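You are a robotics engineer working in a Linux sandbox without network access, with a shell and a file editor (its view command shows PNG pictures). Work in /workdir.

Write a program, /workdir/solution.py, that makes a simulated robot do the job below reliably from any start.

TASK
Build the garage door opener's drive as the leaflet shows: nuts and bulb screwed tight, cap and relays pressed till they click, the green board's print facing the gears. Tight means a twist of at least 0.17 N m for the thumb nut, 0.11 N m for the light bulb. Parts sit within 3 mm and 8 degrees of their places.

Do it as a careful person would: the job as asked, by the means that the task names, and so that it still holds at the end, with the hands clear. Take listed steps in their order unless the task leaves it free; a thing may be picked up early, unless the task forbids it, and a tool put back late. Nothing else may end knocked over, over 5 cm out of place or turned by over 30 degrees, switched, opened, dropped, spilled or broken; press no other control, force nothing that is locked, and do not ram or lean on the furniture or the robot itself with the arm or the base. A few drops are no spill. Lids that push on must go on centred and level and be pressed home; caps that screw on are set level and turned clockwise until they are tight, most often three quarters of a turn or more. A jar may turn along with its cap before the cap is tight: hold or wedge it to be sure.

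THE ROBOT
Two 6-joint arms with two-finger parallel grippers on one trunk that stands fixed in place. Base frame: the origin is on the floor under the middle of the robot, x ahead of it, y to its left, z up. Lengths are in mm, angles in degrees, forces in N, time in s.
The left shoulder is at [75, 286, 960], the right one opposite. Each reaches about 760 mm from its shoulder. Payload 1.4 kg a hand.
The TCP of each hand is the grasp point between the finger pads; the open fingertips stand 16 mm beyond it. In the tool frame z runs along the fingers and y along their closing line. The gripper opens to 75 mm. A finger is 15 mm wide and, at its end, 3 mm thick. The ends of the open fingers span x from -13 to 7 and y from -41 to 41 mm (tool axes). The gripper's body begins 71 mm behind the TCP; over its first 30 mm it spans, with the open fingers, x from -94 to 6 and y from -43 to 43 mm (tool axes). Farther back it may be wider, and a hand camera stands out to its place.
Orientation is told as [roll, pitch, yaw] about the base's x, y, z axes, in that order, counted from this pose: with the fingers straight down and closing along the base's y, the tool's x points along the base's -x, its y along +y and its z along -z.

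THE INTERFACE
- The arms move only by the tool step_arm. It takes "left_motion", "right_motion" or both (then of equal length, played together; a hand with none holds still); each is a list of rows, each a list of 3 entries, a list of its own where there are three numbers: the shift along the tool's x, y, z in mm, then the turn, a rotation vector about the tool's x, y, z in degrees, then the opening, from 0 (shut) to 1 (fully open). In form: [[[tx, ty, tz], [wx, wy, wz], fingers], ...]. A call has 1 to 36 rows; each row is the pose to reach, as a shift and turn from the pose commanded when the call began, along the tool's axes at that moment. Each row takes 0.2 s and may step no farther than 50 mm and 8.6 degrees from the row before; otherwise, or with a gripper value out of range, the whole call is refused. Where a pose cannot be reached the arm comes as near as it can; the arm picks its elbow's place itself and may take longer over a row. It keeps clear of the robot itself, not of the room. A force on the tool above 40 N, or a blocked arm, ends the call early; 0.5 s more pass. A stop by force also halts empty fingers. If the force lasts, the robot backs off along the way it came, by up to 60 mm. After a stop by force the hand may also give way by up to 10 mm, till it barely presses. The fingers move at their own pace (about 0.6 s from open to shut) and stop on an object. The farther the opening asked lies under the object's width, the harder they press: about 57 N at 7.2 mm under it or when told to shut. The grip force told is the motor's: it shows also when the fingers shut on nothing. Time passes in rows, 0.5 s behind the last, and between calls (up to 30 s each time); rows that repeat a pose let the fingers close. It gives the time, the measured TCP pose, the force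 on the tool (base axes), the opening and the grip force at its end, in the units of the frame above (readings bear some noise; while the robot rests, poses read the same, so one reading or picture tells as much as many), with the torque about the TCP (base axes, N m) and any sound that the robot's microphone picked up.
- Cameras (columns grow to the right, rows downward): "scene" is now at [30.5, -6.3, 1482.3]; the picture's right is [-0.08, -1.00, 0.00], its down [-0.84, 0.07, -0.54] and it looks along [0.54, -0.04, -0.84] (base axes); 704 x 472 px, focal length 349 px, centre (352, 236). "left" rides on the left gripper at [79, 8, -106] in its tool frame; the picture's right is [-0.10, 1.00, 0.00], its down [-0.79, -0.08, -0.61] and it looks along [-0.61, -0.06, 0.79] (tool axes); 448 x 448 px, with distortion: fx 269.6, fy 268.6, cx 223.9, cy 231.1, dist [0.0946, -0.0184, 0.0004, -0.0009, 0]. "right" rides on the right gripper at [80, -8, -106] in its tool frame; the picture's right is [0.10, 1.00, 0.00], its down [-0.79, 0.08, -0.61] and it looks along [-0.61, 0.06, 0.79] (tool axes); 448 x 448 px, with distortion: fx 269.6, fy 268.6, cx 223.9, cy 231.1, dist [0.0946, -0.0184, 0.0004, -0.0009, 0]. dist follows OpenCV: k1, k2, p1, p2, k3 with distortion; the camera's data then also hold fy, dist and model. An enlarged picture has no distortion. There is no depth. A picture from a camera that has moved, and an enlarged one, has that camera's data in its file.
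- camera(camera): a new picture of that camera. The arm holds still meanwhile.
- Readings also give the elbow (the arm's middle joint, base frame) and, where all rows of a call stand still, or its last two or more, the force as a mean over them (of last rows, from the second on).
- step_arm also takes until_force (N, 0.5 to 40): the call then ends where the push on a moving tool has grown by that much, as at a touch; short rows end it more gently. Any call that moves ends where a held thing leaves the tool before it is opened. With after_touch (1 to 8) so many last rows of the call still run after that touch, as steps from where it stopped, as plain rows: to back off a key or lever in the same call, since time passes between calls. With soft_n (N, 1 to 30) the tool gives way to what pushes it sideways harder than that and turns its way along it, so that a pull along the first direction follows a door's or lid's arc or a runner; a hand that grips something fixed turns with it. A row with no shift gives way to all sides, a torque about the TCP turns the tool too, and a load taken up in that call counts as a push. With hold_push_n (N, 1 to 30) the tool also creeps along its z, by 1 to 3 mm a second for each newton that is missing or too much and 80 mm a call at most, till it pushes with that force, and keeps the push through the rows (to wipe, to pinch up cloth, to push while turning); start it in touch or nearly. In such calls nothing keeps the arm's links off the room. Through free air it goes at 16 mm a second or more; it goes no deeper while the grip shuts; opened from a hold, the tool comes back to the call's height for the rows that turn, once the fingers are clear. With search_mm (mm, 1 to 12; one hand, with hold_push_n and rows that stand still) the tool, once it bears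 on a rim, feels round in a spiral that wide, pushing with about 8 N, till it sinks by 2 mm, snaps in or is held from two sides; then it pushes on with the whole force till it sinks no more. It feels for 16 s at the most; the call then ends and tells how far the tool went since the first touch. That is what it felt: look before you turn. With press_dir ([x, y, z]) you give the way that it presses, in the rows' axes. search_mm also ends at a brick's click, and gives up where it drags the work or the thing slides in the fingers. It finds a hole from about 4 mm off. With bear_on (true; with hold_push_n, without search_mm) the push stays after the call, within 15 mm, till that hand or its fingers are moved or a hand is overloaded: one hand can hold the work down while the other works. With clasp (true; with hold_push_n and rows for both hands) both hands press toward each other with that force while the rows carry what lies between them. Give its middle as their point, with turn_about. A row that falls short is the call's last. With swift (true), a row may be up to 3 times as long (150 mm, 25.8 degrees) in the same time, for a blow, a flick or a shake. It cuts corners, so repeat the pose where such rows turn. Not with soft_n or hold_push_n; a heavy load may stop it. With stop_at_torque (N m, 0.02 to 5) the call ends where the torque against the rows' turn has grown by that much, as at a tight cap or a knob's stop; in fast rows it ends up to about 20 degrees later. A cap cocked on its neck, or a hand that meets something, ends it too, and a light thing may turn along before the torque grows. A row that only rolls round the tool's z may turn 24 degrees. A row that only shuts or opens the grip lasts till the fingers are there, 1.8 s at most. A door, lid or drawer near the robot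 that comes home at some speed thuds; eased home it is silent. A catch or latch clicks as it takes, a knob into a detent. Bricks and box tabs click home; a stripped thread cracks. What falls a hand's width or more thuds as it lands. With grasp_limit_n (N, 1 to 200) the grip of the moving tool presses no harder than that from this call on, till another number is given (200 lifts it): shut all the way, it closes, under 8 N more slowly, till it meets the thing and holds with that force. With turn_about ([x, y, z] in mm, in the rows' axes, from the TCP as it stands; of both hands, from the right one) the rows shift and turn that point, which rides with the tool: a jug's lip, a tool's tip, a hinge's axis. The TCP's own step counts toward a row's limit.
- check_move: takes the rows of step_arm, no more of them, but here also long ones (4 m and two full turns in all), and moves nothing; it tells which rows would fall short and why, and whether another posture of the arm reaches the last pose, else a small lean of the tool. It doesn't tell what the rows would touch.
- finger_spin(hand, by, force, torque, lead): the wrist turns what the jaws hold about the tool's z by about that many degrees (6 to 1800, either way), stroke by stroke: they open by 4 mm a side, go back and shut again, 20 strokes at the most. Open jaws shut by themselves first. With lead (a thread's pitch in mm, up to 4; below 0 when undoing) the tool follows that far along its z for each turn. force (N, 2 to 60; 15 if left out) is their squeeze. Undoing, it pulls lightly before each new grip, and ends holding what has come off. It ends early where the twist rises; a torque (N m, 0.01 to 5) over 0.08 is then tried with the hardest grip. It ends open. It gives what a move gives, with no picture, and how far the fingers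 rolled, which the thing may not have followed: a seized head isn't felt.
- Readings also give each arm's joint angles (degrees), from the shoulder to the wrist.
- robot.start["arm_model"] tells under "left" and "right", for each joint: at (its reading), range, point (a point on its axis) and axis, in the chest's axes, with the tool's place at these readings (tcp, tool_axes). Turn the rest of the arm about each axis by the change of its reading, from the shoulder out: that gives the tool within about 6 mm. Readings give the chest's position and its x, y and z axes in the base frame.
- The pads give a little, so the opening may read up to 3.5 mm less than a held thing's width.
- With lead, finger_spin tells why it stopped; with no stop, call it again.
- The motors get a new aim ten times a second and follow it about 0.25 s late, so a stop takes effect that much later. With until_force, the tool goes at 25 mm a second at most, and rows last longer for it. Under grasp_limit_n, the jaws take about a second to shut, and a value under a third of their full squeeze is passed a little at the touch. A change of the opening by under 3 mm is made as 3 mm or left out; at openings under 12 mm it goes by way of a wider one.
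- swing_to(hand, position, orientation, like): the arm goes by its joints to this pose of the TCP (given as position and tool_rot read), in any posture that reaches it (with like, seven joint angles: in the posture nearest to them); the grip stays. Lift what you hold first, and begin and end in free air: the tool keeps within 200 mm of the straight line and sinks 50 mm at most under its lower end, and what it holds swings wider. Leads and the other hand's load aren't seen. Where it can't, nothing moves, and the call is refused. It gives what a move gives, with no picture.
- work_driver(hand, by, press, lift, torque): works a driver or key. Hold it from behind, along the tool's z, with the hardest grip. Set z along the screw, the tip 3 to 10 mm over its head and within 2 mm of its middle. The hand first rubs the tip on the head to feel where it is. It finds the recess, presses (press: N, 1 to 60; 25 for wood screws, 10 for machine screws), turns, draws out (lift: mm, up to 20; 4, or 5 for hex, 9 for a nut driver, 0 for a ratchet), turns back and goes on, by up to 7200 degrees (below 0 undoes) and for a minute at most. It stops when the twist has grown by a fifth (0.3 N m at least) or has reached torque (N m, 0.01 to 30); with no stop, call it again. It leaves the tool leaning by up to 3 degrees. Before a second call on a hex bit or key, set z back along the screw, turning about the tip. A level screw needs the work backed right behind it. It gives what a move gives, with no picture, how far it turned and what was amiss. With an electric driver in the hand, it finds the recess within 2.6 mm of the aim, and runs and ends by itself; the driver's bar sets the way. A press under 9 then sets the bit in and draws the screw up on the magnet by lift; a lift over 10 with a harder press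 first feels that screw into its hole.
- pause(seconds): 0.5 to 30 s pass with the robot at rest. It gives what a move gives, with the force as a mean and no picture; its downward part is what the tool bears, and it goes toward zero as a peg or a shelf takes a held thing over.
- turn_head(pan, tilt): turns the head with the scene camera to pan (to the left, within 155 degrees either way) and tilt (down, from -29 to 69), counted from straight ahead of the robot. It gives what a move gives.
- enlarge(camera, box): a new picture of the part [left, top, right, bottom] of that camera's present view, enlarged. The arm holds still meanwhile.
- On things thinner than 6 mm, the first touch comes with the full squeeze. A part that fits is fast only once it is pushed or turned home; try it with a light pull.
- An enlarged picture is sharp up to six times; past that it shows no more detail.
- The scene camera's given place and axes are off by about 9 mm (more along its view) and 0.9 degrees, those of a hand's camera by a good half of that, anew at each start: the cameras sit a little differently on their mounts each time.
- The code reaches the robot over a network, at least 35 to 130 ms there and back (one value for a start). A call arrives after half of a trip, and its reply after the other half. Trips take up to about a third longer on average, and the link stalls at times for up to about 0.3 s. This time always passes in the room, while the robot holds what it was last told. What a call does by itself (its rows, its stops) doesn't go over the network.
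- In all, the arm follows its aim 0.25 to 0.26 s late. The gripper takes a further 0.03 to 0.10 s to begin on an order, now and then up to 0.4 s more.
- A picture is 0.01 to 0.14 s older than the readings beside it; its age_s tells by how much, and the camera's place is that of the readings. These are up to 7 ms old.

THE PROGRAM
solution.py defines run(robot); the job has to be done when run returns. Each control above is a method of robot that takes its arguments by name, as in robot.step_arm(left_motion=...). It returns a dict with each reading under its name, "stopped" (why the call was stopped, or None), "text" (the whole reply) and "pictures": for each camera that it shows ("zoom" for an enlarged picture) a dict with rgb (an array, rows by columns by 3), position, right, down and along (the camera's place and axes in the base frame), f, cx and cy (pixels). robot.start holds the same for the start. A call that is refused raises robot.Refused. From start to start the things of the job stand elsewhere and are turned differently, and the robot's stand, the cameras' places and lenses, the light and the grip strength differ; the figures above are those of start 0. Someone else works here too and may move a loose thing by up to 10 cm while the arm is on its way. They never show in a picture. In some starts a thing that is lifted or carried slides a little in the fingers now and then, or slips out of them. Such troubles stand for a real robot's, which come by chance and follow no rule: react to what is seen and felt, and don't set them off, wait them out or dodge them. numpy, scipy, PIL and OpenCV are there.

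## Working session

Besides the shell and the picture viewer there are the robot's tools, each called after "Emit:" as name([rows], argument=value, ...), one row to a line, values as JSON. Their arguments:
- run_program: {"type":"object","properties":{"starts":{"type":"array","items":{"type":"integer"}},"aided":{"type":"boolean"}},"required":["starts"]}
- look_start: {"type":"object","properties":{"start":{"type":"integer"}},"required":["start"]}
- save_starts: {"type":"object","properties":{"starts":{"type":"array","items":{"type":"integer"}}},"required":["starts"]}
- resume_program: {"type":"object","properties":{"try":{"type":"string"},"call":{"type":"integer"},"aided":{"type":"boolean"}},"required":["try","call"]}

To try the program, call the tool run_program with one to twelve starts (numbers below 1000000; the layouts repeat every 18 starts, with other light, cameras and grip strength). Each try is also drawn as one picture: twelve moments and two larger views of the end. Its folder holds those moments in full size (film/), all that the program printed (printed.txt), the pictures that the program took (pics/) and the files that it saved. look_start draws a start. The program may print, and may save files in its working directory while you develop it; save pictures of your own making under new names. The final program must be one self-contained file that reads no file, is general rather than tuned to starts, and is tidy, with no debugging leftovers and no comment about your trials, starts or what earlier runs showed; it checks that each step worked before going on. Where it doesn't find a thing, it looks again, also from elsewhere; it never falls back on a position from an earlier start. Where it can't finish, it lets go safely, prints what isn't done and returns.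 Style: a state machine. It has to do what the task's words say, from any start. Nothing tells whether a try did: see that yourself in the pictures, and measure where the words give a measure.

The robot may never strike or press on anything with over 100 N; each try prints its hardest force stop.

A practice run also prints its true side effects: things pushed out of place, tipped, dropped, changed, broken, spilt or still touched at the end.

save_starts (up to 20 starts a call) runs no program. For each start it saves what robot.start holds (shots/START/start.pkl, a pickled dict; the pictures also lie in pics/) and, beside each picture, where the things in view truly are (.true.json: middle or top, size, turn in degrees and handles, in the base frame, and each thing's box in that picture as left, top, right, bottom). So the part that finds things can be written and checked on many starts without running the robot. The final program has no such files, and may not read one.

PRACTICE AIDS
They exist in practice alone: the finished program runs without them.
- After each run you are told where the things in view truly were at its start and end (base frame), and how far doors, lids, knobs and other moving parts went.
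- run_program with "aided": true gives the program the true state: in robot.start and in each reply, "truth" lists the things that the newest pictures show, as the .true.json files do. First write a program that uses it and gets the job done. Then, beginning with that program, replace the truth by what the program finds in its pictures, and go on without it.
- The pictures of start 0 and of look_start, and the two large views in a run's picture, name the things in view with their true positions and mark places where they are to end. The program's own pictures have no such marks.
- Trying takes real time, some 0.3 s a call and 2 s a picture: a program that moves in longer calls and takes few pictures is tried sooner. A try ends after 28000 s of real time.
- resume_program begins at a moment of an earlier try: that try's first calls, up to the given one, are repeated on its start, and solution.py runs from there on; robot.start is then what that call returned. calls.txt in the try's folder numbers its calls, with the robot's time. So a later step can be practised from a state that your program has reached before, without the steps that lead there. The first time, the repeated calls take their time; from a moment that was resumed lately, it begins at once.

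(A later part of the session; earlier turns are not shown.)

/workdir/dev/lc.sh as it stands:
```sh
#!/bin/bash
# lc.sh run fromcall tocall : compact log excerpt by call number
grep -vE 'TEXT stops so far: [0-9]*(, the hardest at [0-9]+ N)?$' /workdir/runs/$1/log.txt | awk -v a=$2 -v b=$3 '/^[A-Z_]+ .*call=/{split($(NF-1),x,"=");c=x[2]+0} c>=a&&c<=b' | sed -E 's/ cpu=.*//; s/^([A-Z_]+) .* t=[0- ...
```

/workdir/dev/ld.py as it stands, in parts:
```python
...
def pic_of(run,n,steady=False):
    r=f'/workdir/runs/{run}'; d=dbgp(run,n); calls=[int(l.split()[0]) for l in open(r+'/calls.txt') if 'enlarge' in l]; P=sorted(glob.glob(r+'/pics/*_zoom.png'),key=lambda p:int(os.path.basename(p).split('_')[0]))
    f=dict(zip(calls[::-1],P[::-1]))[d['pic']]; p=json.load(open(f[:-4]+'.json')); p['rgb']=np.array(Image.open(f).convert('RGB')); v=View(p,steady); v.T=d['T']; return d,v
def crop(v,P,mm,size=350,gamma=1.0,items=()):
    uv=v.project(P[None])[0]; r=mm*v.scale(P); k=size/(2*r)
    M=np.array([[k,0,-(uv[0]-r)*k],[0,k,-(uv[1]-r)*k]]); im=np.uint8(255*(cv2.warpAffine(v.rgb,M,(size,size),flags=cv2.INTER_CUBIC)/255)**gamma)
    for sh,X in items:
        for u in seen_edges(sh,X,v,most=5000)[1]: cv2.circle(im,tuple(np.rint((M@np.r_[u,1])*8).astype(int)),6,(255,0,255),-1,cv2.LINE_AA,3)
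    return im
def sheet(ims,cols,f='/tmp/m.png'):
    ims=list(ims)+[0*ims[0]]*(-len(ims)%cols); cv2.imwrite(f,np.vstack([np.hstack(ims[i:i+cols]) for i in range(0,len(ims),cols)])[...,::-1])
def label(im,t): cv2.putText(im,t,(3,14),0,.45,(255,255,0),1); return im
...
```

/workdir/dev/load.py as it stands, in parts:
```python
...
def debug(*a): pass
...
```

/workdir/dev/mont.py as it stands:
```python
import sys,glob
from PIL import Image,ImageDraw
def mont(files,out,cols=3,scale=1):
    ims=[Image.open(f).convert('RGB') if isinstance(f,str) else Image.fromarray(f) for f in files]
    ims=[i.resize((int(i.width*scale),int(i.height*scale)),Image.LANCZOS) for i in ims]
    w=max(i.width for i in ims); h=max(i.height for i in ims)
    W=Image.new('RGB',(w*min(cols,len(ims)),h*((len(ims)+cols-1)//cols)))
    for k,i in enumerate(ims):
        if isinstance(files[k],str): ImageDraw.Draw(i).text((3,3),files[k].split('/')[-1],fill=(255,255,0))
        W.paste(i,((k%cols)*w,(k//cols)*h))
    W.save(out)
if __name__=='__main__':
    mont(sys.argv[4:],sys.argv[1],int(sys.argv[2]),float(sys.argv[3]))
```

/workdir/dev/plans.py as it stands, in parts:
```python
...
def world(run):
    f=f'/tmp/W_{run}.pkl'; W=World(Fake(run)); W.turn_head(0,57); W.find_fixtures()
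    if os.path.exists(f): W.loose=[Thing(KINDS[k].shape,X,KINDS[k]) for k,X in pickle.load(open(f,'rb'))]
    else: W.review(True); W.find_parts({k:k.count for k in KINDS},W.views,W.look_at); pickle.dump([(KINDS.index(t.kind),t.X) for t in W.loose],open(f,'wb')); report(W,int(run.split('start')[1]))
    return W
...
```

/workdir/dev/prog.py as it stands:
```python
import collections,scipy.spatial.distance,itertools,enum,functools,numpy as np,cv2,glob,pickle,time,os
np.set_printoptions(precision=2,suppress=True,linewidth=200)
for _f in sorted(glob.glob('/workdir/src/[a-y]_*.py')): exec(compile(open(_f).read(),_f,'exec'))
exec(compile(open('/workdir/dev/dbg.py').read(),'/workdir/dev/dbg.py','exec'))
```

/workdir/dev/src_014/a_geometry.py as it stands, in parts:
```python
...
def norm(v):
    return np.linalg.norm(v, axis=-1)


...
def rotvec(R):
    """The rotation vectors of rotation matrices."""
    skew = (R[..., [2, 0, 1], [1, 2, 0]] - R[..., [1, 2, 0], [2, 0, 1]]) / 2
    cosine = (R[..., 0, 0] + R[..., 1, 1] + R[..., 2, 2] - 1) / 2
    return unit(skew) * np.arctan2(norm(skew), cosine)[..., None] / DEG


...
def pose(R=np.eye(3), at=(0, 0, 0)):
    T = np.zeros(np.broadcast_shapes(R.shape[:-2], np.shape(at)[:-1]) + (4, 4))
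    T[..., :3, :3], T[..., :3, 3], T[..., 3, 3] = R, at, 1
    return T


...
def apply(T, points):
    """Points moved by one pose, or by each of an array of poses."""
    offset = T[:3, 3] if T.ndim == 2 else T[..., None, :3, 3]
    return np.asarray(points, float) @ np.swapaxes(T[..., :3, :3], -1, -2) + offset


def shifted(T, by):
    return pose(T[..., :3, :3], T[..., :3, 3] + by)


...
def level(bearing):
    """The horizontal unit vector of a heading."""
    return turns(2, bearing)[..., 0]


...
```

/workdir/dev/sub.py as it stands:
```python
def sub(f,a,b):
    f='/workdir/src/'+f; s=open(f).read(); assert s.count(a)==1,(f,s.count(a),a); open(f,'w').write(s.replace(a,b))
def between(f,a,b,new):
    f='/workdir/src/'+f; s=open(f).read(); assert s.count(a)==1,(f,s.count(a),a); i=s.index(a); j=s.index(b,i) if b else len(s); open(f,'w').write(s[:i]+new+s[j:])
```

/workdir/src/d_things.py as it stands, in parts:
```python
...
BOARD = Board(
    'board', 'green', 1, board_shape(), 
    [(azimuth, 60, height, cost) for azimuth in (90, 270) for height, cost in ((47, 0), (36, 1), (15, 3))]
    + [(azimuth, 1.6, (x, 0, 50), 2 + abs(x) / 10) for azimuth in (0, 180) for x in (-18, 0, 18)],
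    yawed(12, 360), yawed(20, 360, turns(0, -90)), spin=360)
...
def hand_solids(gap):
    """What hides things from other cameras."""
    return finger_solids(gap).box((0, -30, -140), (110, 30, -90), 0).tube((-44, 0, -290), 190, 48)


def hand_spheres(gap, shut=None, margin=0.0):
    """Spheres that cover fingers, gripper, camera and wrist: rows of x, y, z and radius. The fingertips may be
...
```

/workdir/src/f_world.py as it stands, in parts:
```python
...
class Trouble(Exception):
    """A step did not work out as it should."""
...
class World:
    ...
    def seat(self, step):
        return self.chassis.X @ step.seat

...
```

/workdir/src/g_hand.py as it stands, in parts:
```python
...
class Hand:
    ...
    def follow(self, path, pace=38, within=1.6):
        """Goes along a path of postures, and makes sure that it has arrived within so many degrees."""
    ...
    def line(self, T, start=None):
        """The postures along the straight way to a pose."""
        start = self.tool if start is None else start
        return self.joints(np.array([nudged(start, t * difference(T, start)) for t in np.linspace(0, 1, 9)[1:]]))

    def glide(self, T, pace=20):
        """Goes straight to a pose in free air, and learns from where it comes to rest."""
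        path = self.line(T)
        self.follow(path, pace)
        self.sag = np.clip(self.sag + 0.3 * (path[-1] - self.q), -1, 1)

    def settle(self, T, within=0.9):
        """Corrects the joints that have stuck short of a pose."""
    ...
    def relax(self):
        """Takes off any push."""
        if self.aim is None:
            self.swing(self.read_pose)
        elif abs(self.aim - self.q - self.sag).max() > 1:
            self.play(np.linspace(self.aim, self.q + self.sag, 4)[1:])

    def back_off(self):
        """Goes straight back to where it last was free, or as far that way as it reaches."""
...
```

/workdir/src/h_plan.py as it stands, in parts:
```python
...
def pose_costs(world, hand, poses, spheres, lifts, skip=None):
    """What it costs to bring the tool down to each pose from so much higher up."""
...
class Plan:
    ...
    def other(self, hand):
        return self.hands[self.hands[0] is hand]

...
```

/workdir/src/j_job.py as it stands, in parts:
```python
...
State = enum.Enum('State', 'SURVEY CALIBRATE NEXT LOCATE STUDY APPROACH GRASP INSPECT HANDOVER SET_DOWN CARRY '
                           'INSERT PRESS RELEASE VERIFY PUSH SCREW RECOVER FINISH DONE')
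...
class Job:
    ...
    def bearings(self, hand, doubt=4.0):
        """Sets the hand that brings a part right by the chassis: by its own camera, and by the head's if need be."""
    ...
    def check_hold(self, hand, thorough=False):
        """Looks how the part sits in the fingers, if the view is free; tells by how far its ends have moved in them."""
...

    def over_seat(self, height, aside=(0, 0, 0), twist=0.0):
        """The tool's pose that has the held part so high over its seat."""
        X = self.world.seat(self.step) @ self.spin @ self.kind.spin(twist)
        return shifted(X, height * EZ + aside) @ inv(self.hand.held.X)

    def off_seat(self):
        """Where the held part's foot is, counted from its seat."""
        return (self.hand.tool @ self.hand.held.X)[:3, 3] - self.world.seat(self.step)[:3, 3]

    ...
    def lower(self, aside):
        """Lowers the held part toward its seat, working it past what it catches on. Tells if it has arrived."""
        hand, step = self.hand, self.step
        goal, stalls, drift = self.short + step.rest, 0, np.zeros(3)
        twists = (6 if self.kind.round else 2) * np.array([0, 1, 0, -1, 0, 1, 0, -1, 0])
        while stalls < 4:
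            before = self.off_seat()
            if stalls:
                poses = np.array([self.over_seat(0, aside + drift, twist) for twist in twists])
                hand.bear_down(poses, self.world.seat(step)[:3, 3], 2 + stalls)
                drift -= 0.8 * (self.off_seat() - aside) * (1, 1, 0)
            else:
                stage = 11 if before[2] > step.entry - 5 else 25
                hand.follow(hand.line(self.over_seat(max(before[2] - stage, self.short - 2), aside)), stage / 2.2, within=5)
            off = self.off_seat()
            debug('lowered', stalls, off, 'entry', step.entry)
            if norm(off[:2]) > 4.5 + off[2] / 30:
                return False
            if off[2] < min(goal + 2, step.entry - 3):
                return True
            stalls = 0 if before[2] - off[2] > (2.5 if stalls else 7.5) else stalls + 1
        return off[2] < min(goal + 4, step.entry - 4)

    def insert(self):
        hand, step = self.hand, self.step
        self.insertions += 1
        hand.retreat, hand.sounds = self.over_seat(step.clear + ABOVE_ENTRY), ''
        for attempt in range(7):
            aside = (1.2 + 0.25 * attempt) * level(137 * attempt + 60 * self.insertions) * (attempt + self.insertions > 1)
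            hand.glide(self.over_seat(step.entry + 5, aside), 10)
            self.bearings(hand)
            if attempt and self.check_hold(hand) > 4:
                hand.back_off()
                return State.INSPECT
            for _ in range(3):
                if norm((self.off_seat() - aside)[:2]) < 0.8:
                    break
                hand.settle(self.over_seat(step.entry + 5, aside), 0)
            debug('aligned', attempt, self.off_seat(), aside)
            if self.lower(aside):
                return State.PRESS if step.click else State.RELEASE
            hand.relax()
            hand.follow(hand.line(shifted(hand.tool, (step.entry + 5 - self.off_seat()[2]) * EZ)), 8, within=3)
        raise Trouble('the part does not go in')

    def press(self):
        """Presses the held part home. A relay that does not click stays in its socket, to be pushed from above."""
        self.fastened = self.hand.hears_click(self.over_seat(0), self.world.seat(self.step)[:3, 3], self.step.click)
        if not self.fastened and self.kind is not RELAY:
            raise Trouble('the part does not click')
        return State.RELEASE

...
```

```bash
cd /workdir/dev; python - <<'E'
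from sub import *
f='j_job.py'
sub('d_things.py',".box((0, -30, -140), (110, 30, -90), 0)",".box((68, -18, -128), (94, 18, -100), 0)")
between(f,"    def over_seat(","    def off_seat(",'''    def over_seat(self, height, aside=(0, 0, 0), turn=(0, 0, 0)):
        """The tool's pose that has the held part so high over its seat, and so far off it in the chassis' axes."""
        X = self.world.seat(self.step) @ pose(rot(turn), height * EZ + aside) @ self.spin
        return X @ inv(self.hand.held.X)

''')
sub(f,'''"""Where the held part's foot is, counted from its seat."""
        return (self.hand.tool @ self.hand.held.X)[:3, 3] - self.world.seat(self.step)[:3, 3]''','''"""Where the held part's foot is, counted from its seat in the chassis' axes."""
        return (inv(self.world.seat(self.step)) @ self.hand.tool @ self.hand.held.X)[:3, 3]''')
sub(f,"self.over_seat(0, aside + drift, twist) for","self.over_seat(0, aside + drift, twist * EZ) for")
sub(f,"            if norm(off[:2]) > 4.5 + off[2] / 30:\n","            if norm(off[:2]) > (3.0 if self.kind is BOARD else 4.5) + off[2] / 30:\n")
between(f,"    def insert(","    def press(",'''    def line_up(self, height, aside, turn=(0, 0, 0)):
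        """Comes down to just over the seat, and makes sure there of the hand's place. Tells if it is near enough."""
        hand = self.hand
        hand.glide(self.over_seat(height, aside, turn), 10)
        self.bearings(hand)
        for _ in range(3):
            if norm((self.off_seat() - aside)[:2]) > (1.5 if self.step.hidden else 0.9):
                hand.settle(self.over_seat(height, aside, turn), 0)
        debug('aligned', self.off_seat(), aside)
        return norm((self.off_seat() - aside)[:2]) < 2.5

    def cant_in(self, attempt):
        """Starts the board in its guides: one corner goes in first and feels for its guide's back, then the other."""
        hand, entry = self.hand, self.step.entry
        poses = np.array([self.over_seat(entry, side * EX, 8 * side * EY) for side in (-1, 1)])
        costs = pose_costs(self.world, hand, poses, hand_spheres(self.width, margin=5), (0, 12))
        side = (-1, 1)[np.argmin(costs + 4 * np.roll((0, 1), attempt))]
        hand.follow(hand.line(self.over_seat(entry + ABOVE_ENTRY, -2 * side * EX, 8 * side * EY)), 10)
        if not self.line_up(entry + 9, -2 * side * EX, 8 * side * EY):
            return False
        for height, along, cant in ((entry - 2.5, -2, 8), (entry - 3, 4, 8), (entry - 7, 3, 0)):
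            hand.follow(hand.line(self.over_seat(height, along * side * EX, cant * side * EY)), 4, within=4)
            debug('canted', side, self.off_seat(), rotvec(inv(self.world.seat(self.step)) @ hand.tool @ hand.held.X))
        return True

    def insert(self):
        hand, step = self.hand, self.step
        self.insertions += 1
        hand.retreat, hand.sounds = self.over_seat(step.clear + ABOVE_ENTRY), ''
        for attempt in range(7):
            aside = (1.0 + 0.25 * attempt) * level(137 * attempt + 60 * self.insertions)
            aside *= attempt + self.insertions > 1 and not step.hidden
            ready = self.cant_in(attempt) if self.kind is BOARD else self.line_up(step.entry + 5, aside)
            if ready and self.lower(aside):
                return State.PRESS if step.click else State.RELEASE
            hand.relax()
            hand.follow(hand.line(shifted(hand.tool, (step.entry + 17 - self.off_seat()[2]) * EZ)), 8, within=3)
            if self.check_hold(hand) > 4:
                hand.back_off()
                return State.INSPECT
        raise Trouble('the part does not go in')

''')
E
cat > opts.py <<'E'
def OPTS(s):
    rel=Job.release; n=[0]
    def release(self):
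        n[0]+=1
        if self.kind is BOARD and n[0]<9:
            self.bearings(self.hand); debug('END',self.off_seat()); self.hand.relax(); self.hand.back_off(); self.insertions=0
            return State.INSPECT
        return rel(self)
    Job.release=release
    return dict(only=lambda st:st.kind is BOARD,limit=6000,troubles=3)
E
```

```text
(no output)
```

Emit:
resume_program(try="014_start30", call=781)

```text
start 30: the program ran to its end; ended at 1495 s after 187 calls; force stops 0; side effects: none; picture: runs/016_start30/film.png
truly, at the start (base frame, mm): opener chassis middle [508.0, -90.0, 788.0], turned -85.0 degrees; flanged bushing middle [554.0, 131.0, 760.0], turned -86.0 degrees; flanged bushing middle [467.0, 240.0, 760.0], turned -108.0 degrees; drive shaft middle [614.0, 287.0, 804.0], turned -90.0 degrees; drive gear middle [398.0, 279.0, 763.0], turned -85.0 degrees; limit gear middle [524.0, 364.0, 751.0], turned -156.0 degrees; long spacer middle [614.0, 215.0, 787.0], turned -90.0 degrees; long spacer middle [614.0, 143.0, 787.0], turned -90.0 degrees; bearing plate middle [530.0, 255.0, 763.0], turned -90.0 degrees; chain sprocket middle [439.0, -450.0, 760.0], turned 175.0 degrees; start capacitor middle [695.0, -376.0, 775.0], turned -62.0 degrees; logic board middle [610.0, -355.0, 780.0], turned -90.0 degrees; thumb nut middle [548.0, -453.0, 759.0], turned -135.0 degrees; thumb nut middle [561.0, -404.0, 759.0], turned 134.0 degrees; shaft cap middle [451.0, -273.0, 759.0], turned -139.0 degrees; motor relay middle [452.0, -318.0, 762.0], turned -94.0 degrees
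truly, at the end (base frame, mm): opener chassis middle [508.0, -90.0, 788.0], turned -85.0 degrees; drive gear middle [499.0, -45.0, 794.0], turned -11.0 degrees; limit gear middle [453.0, -50.0, 791.0], turned 153.0 degrees; long spacer middle [496.0, -2.0, 782.0], turned -129.0 degrees; long spacer middle [504.0, -89.0, 782.0], turned -55.0 degrees; bearing plate middle [499.0, -45.0, 819.0], turned -85.0 degrees; chain sprocket middle [499.0, -46.0, 835.0], turned 178.0 degrees; start capacitor middle [695.0, -376.0, 775.0], turned -62.0 degrees; logic board middle [574.0, -59.0, 775.0], turned -85.0 degrees; thumb nut middle [503.0, -89.0, 829.0], turned -172.0 degrees; thumb nut middle [496.0, -2.0, 829.0], turned 127.0 degrees; shaft cap middle [499.0, -45.0, 851.0], turned -148.0 degrees; motor relay middle [452.0, -318.0, 762.0], turned 21.0 degrees; motor relay middle [488.0, -377.0, 762.0], turned -79.0 degrees; light bulb middle [614.0, -433.0, 789.0], turned -90.0 degrees; blue painting t-shirt middle [525.0, 523.0, 781.0], its own corners (two of the hem, then the upper outer ends) [[515.0, 622.0, 743.0], [542.0, 518.0, 742.0], [390.0, 602.0, 753.0], [582.0, 597.0, 741.0]], the middle of its top edge [491.0, 417.0, 744.0], 12% lying open
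resume /workdir/runs/014_start30/st/781.pkl
failed: [] troubles: 0
```

```bash
cd /workdir; dev/lc.sh 016_start30 0 2000 | sed -E 's/\| (chassis|mark|#[0-9]+ (sight|bearings)) [^|]*//g; s/(watch . [0-9.]+ [0-9]+) \[([^ ]+ [^ ]+ [^ ]+)[^|]*/\1 [\2] /g' | cut -c1-900 | grep -v "^INSPECT" | head -70
```

```text
| !! resume /workdir/runs/014_start30/st/781.pkl 
CARRY@782 | #3 watch r 0.78 208 [2.5 -0.1 -3.4] 
INSERT@786 | #6 watch r 0.72 225 [-0.7 -0.0 -1.1] | aligned [1.8 -3.2 34.4] [2.0 0.0 0.0] | #9 watch r 0.85 201 [1.5 -0.2 -0.7] | aligned [-1.9 -0.3 32.7] [-2.0 -0.0 -0.0] | canted 1 [-1.8 -0.1 28.9] [0.1 8.1 -0.1] | canted 1 [1.4 1.5 24.6] [0.3 8.3 0.1] | lag r [0.0 -0.2 0.6 -1.0 0.9 -0.1] | canted 1 [-0.8 1.1 18.8] [0.3 1.0 0.3] | lowered 0 [-1.3 0.5 -0.8] 
RELEASE@804 | #11 watch r 0.63 90 [1.0 -1.5 0.3] | END [0.21 0.54 -0.07] | lag r [-0.1 -0.3 1.4 -0.8 -0.0 0.1] 
CARRY@809 | #14 watch r 0.72 215 [-0.79 -0.29 0.82] 
INSERT@813 | #17 watch r 0.76 224 [-0.40 0.13 -0.35] | aligned [1.9 0.1 34.3] [2.0 0.0 0.0] | canted -1 [1.3 0.5 21.4] [0.1 -7.8 0.2] | canted -1 [-0.4 0.4 21.5] [-0.2 -8.3 0.0] | lag r [0.0 0.1 0.2 -0.3 -1.0 0.0] | canted -1 [1.1 1.1 16.8] [0.28 -0.88 -0.48] | lowered 0 [2.1 1.7 -1.2] 
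RELEASE@821 | #19 watch r 0.62 109 [-1.6 2.1 2.0] | END [0.3 1.2 -1.3] 
CARRY@825 | #22 watch r 0.75 208 [3.6 -0.0 -4.7] 
INSERT@829 | #25 watch r 0.74 254 [-0.4 0.2 0.1] | aligned [2.0 0.4 30.6] [2.0 0.0 0.0] | canted -1 [1.7 1.7 27.9] [0.2 -7.8 0.0] | canted -1 [-0.5 0.4 24.6] [0.0 -8.1 -0.0] | canted -1 [1.4 1.3 16.0] [0.05 -0.80 -0.30] | lowered 0 [2.2 1.2 0.1] 
RELEASE@839 | #27 watch r 0.56 116 [-1.3 1.8 1.8] | END [0.51 0.92 0.09] 
CARRY@843 | #30 watch r 0.74 206 [3.2 -0.2 -3.9] 
INSERT@847 | lag r [0.1 -0.5 1.4 -0.9 0.2 0.2] | #33 watch r 0.72 221 [-0.21 0.10 -0.25] | aligned [1.6 -1.0 35.1] [2.0 0.0 0.0] | canted -1 [1.9 0.9 23.4] [0.1 -8.1 0.3] | canted -1 [0.1 0.9 21.7] [-0.1 -8.5 0.1] | lag r [0.0 0.9 -1.2 0.7 -1.2 0.1] | canted -1 [1.6 1.6 15.9] [-0.1 -1.2 -0.5] | lowered 0 [2.0 1.9 -0.6] 
RELEASE@855 | #35 watch r 0.59 105 [-2.4 3.0 2.1] | END [-0.6 1.2 -1.2] 
CARRY@859 | #38 watch r 0.75 203 [4.5 -0.0 -5.2] 
INSERT@863 | #41 watch r 0.75 255 [-0.90 0.17 0.44] | aligned [1.9 -0.4 37.0] [2.0 0.0 0.0] | canted -1 [2.4 4.1 29.1] [0.9 -7.7 -0.3] | lag r [-0.0 -1.1 1.0 -0.6 -0.3 -0.1] | canted -1 [-3.9 1.7 29.4] [0.8 -7.9 -0.2] | canted -1 [-2.4 2.2 24.0] [0.52 -0.37 -0.22] | lowered 0 [-2.4 2.4 22.8] | lowered 1 [-1.9 1.3 23.2] | lowered 2 [-1.4 1.2 22.8] | lowered 3 [-1.0 0.9 22.4] | #44 watch r 0.85 208 [0.1 -0.5 0.2] | aligned [-4.2 0.1 36.5] [-2.0 -0.0 -0.0] | canted 1 [-2.2 0.0 28.7] [0.3 8.0 -0.0] | canted 1 [1.3 0.8 22.6] [0.4 8.5 0.1] | lag r [-0.2 -0.5 1.4 -1.6 0.3 -0.0] | canted 1 [-0.2 0.3 17.8] [0.55 0.54 0.30] | lowered 0 [-1.8 0.6 -1.3] 
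RELEASE@888 | #46 watch r 0.62 94 [0.3 -2.5 1.9] | END [0.57 0.82 0.28] 
CARRY@893 | #49 watch r 0.72 217 [-0.8 0.4 0.7] 
INSERT@897 | lag r [-0.0 -0.3 1.3 -1.1 0.0 0.3] | #52 watch r 0.75 251 [1.1 0.3 -0.6] | aligned [1.2 -0.0 33.5] [2.0 0.0 0.0] | canted -1 [2.4 0.4 21.6] [0.0 -8.0 -0.1] | canted -1 [-0.1 0.1 21.3] [-0.2 -8.7 -0.2] | lag r [0.1 0.3 0.4 -0.6 -1.0 0.1] | canted -1 [1.5 1.1 14.7] [0.25 -0.89 -0.48] | lowered 0 [1.6 1.4 -0.5] 
RELEASE@905 | #54 watch r 0.57 116 [-1.4 2.8 1.2] | END [-0.9 1.1 -1.1] 
CARRY@909 | lag r [-0.2 -0.2 1.3 -1.1 0.1 0.1] | #57 watch r 0.76 207 [-1.3 -0.9 -0.3] 
INSERT@913 | #60 watch r 0.78 221 [-0.24 0.06 -0.25] | aligned [2.3 0.8 33.5] [2.0 0.0 0.0] | canted -1 [2.1 0.9 22.1] [0.0 -8.1 0.1] | canted -1 [-0.1 0.6 21.5] [-0.3 -8.5 0.1] | canted -1 [1.2 2.1 15.3] [0.25 -0.91 -0.11] | lowered 0 [1.2 2.6 -0.7] 
RELEASE@922 | #62 watch r 0.58 115 [-3.5 2.3 3.3] | END [-0.6 1.5 -1.2] 
CARRY@926 | #65 watch r 0.75 205 [2.0 -0.4 -2.3] 
INSERT@930 | #68 watch r 0.73 255 [-0.7 0.3 0.6] | aligned [1.8 0.5 28.7] [2.0 0.0 0.0] | canted -1 [2.9 1.2 22.9] [0.3 -8.0 0.0] | canted -1 [-0.4 0.7 22.8] [0.2 -8.4 -0.1] | canted -1 [1.4 1.4 16.4] [0.20 -0.69 -0.03] | lowered 0 [1.9 1.1 -1.3] 
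RELEASE@939 | #70 watch r 0.59 108 [-0.5 1.9 1.1] | END [0.3 1.3 -1.5] | lag r [-0.0 -0.1 1.3 -1.1 -0.5 0.1] 
CARRY@944 | #73 watch r 0.77 206 [3.4 -0.3 -4.2] 
INSERT@948 | #76 watch r 0.73 219 [-0.32 0.28 -0.31] | aligned [2.6 1.3 37.5] [2.0 0.0 0.0] | canted -1 [1.6 0.9 23.6] [0.3 -8.0 0.1] | canted -1 [-0.2 0.6 22.5] [0.1 -8.4 -0.0] | canted -1 [1.3 1.5 16.0] [0.40 -0.89 -0.22] | lowered 0 [2.2 1.3 -0.6] 
RELEASE@956 
VERIFY@959 | verify 0.63 [0.03 0.06 -0.80] [0.6 -0.8 1.3] 
NEXT@967 
FINISH@967 | !! the drive is built 
```

```bash
cd /workdir/dev; cat > t.py <<'E'
from ld import *
run='016_start30'; ims=[]
for n in (3,22,25,9,41,19):
    d,v=pic_of(run,n,True); P=apply(d['X'],BOARD.middle)
    ims.append(label(crop(v,P,50,460,.7,[(BOARD.shape,d['X'])]),d['tag']))
sheet(ims,3)
E
python t.py; grep -E "#(2|3|5|6|21|22|24|25|8|9) " ../runs/016_start30/log.txt
```

```text
   #2 bearings r 0.69 157 [1.9 -1.9 -1.6 0.6 0.1 -0.2]
   #3 watch r 0.78 208 [2.5 -0.1 -3.4 -0.2 -0.5 0.6]
   #5 bearings r 0.73 113 [1.6 -1.1 0.0 0.5 0.4 -0.6]
   #6 watch r 0.72 225 [-0.7 -0.0 -1.1 -0.6 -0.7 0.5]
   #8 bearings r 0.60 109 [1.0 2.1 -0.5 0.1 1.0 -0.2]
   #9 watch r 0.85 201 [1.5 -0.2 -0.7 -0.0 -1.3 0.5]
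   #21 bearings r 0.69 156 [0.82 0.49 -0.60 0.12 0.63 -0.16]
   #22 watch r 0.75 208 [3.6 -0.0 -4.7 0.0 -0.6 0.8]
   #24 bearings r 0.68 92 [2.2 -3.2 0.5 0.4 0.7 -0.7]
   #25 watch r 0.74 254 [-0.4 0.2 0.1 -0.7 -1.1 0.4]
```

View /tmp/m.png

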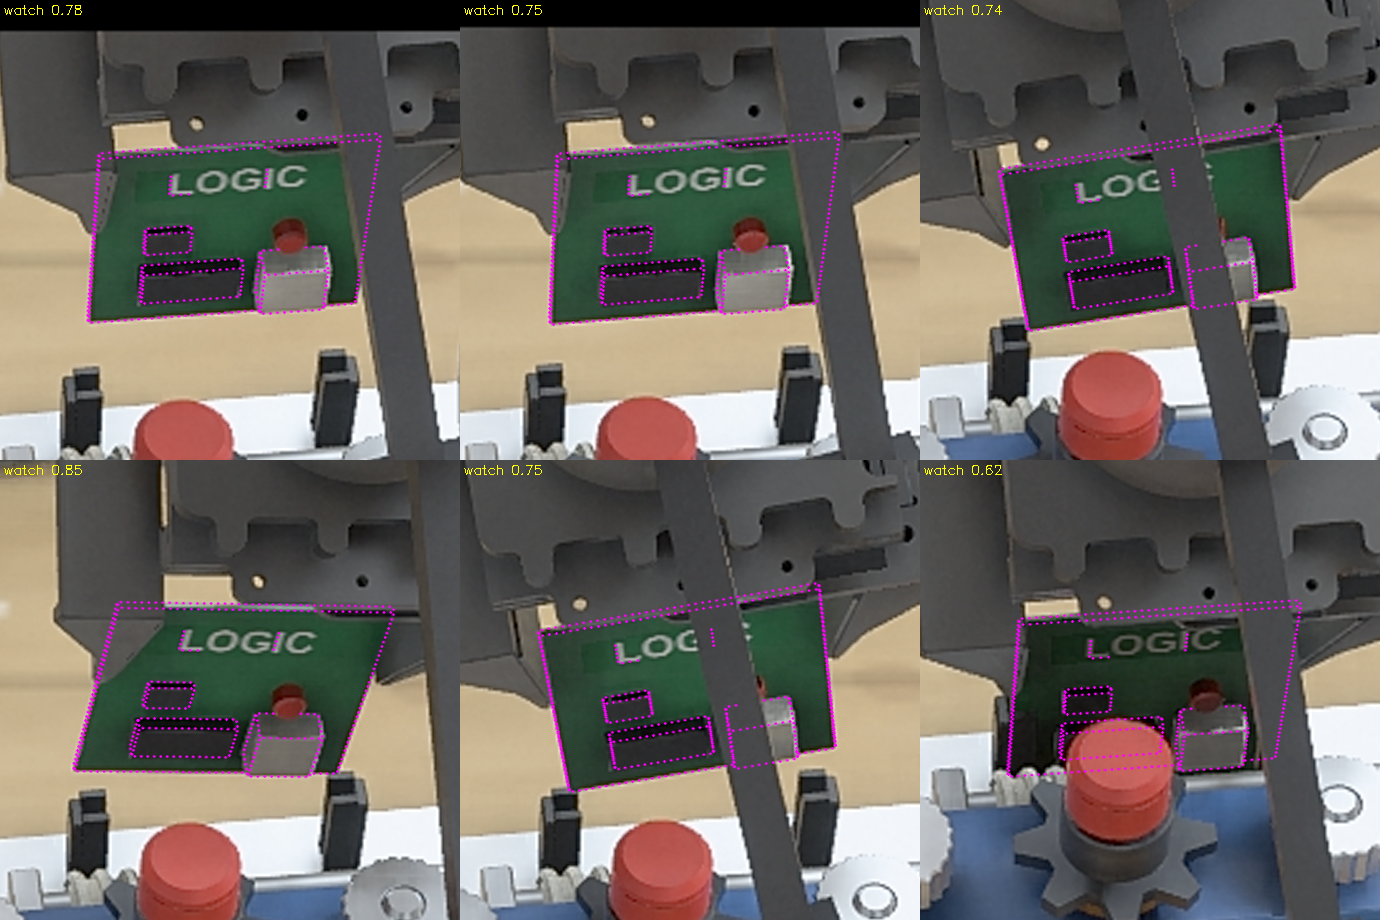

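```bash
cd /workdir; wc -l src/*; cat dev/opts.py; cat solution.py; ls runs | tail -20
```

```text
   138 src/a_geometry.py
   157 src/b_shape.py
   239 src/c_vision.py
   362 src/d_things.py
   122 src/e_arm.py
   322 src/f_world.py
   240 src/g_hand.py
   304 src/h_plan.py
   583 src/j_job.py
  2467 total
def OPTS(s):
    rel=Job.release; n=[0]
    def release(self):
        n[0]+=1
        if self.kind is BOARD and n[0]<9:
            self.bearings(self.hand); debug('END',self.off_seat()); self.hand.relax(); self.hand.back_off(); self.insertions=0
            return State.INSPECT
        return rel(self)
    Job.release=release
    return dict(only=lambda st:st.kind is BOARD,limit=6000,troubles=3)
import sys,os,glob
sys.path.insert(0,'/workdir/dev')
from prog import *
def run(robot):
    s=int(os.getcwd().split('start')[-1].split('_')[0]); resume=None; only=None
    if robot.start['clock']>1:
        for d in sorted(glob.glob(f'/workdir/runs/*_start{s}')):
            if not os.path.exists(d+'/calls.txt'): continue
            for l in open(d+'/calls.txt'):
                w=l.split()
                if len(w)>2 and w[0].isdigit() and abs(float(w[1])-robot.start['clock'])<.06 and os.path.exists(f'{d}/st/{w[0]}.pkl') and not resume: resume=f'{d}/st/{w[0]}.pkl'
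        print('resume',resume); assert resume
    exec(open('/workdir/dev/opts.py').read(),globals())
    dev_run(robot,resume=resume,**OPTS(s))
012_start109
012_start116
012_start13
012_start3
013_start0
013_start109
013_start116
013_start13
013_start3
013_start4
014_start18
014_start19
014_start20
014_start24
014_start27
014_start28
014_start30
014_start33
015_start30
016_start30
```

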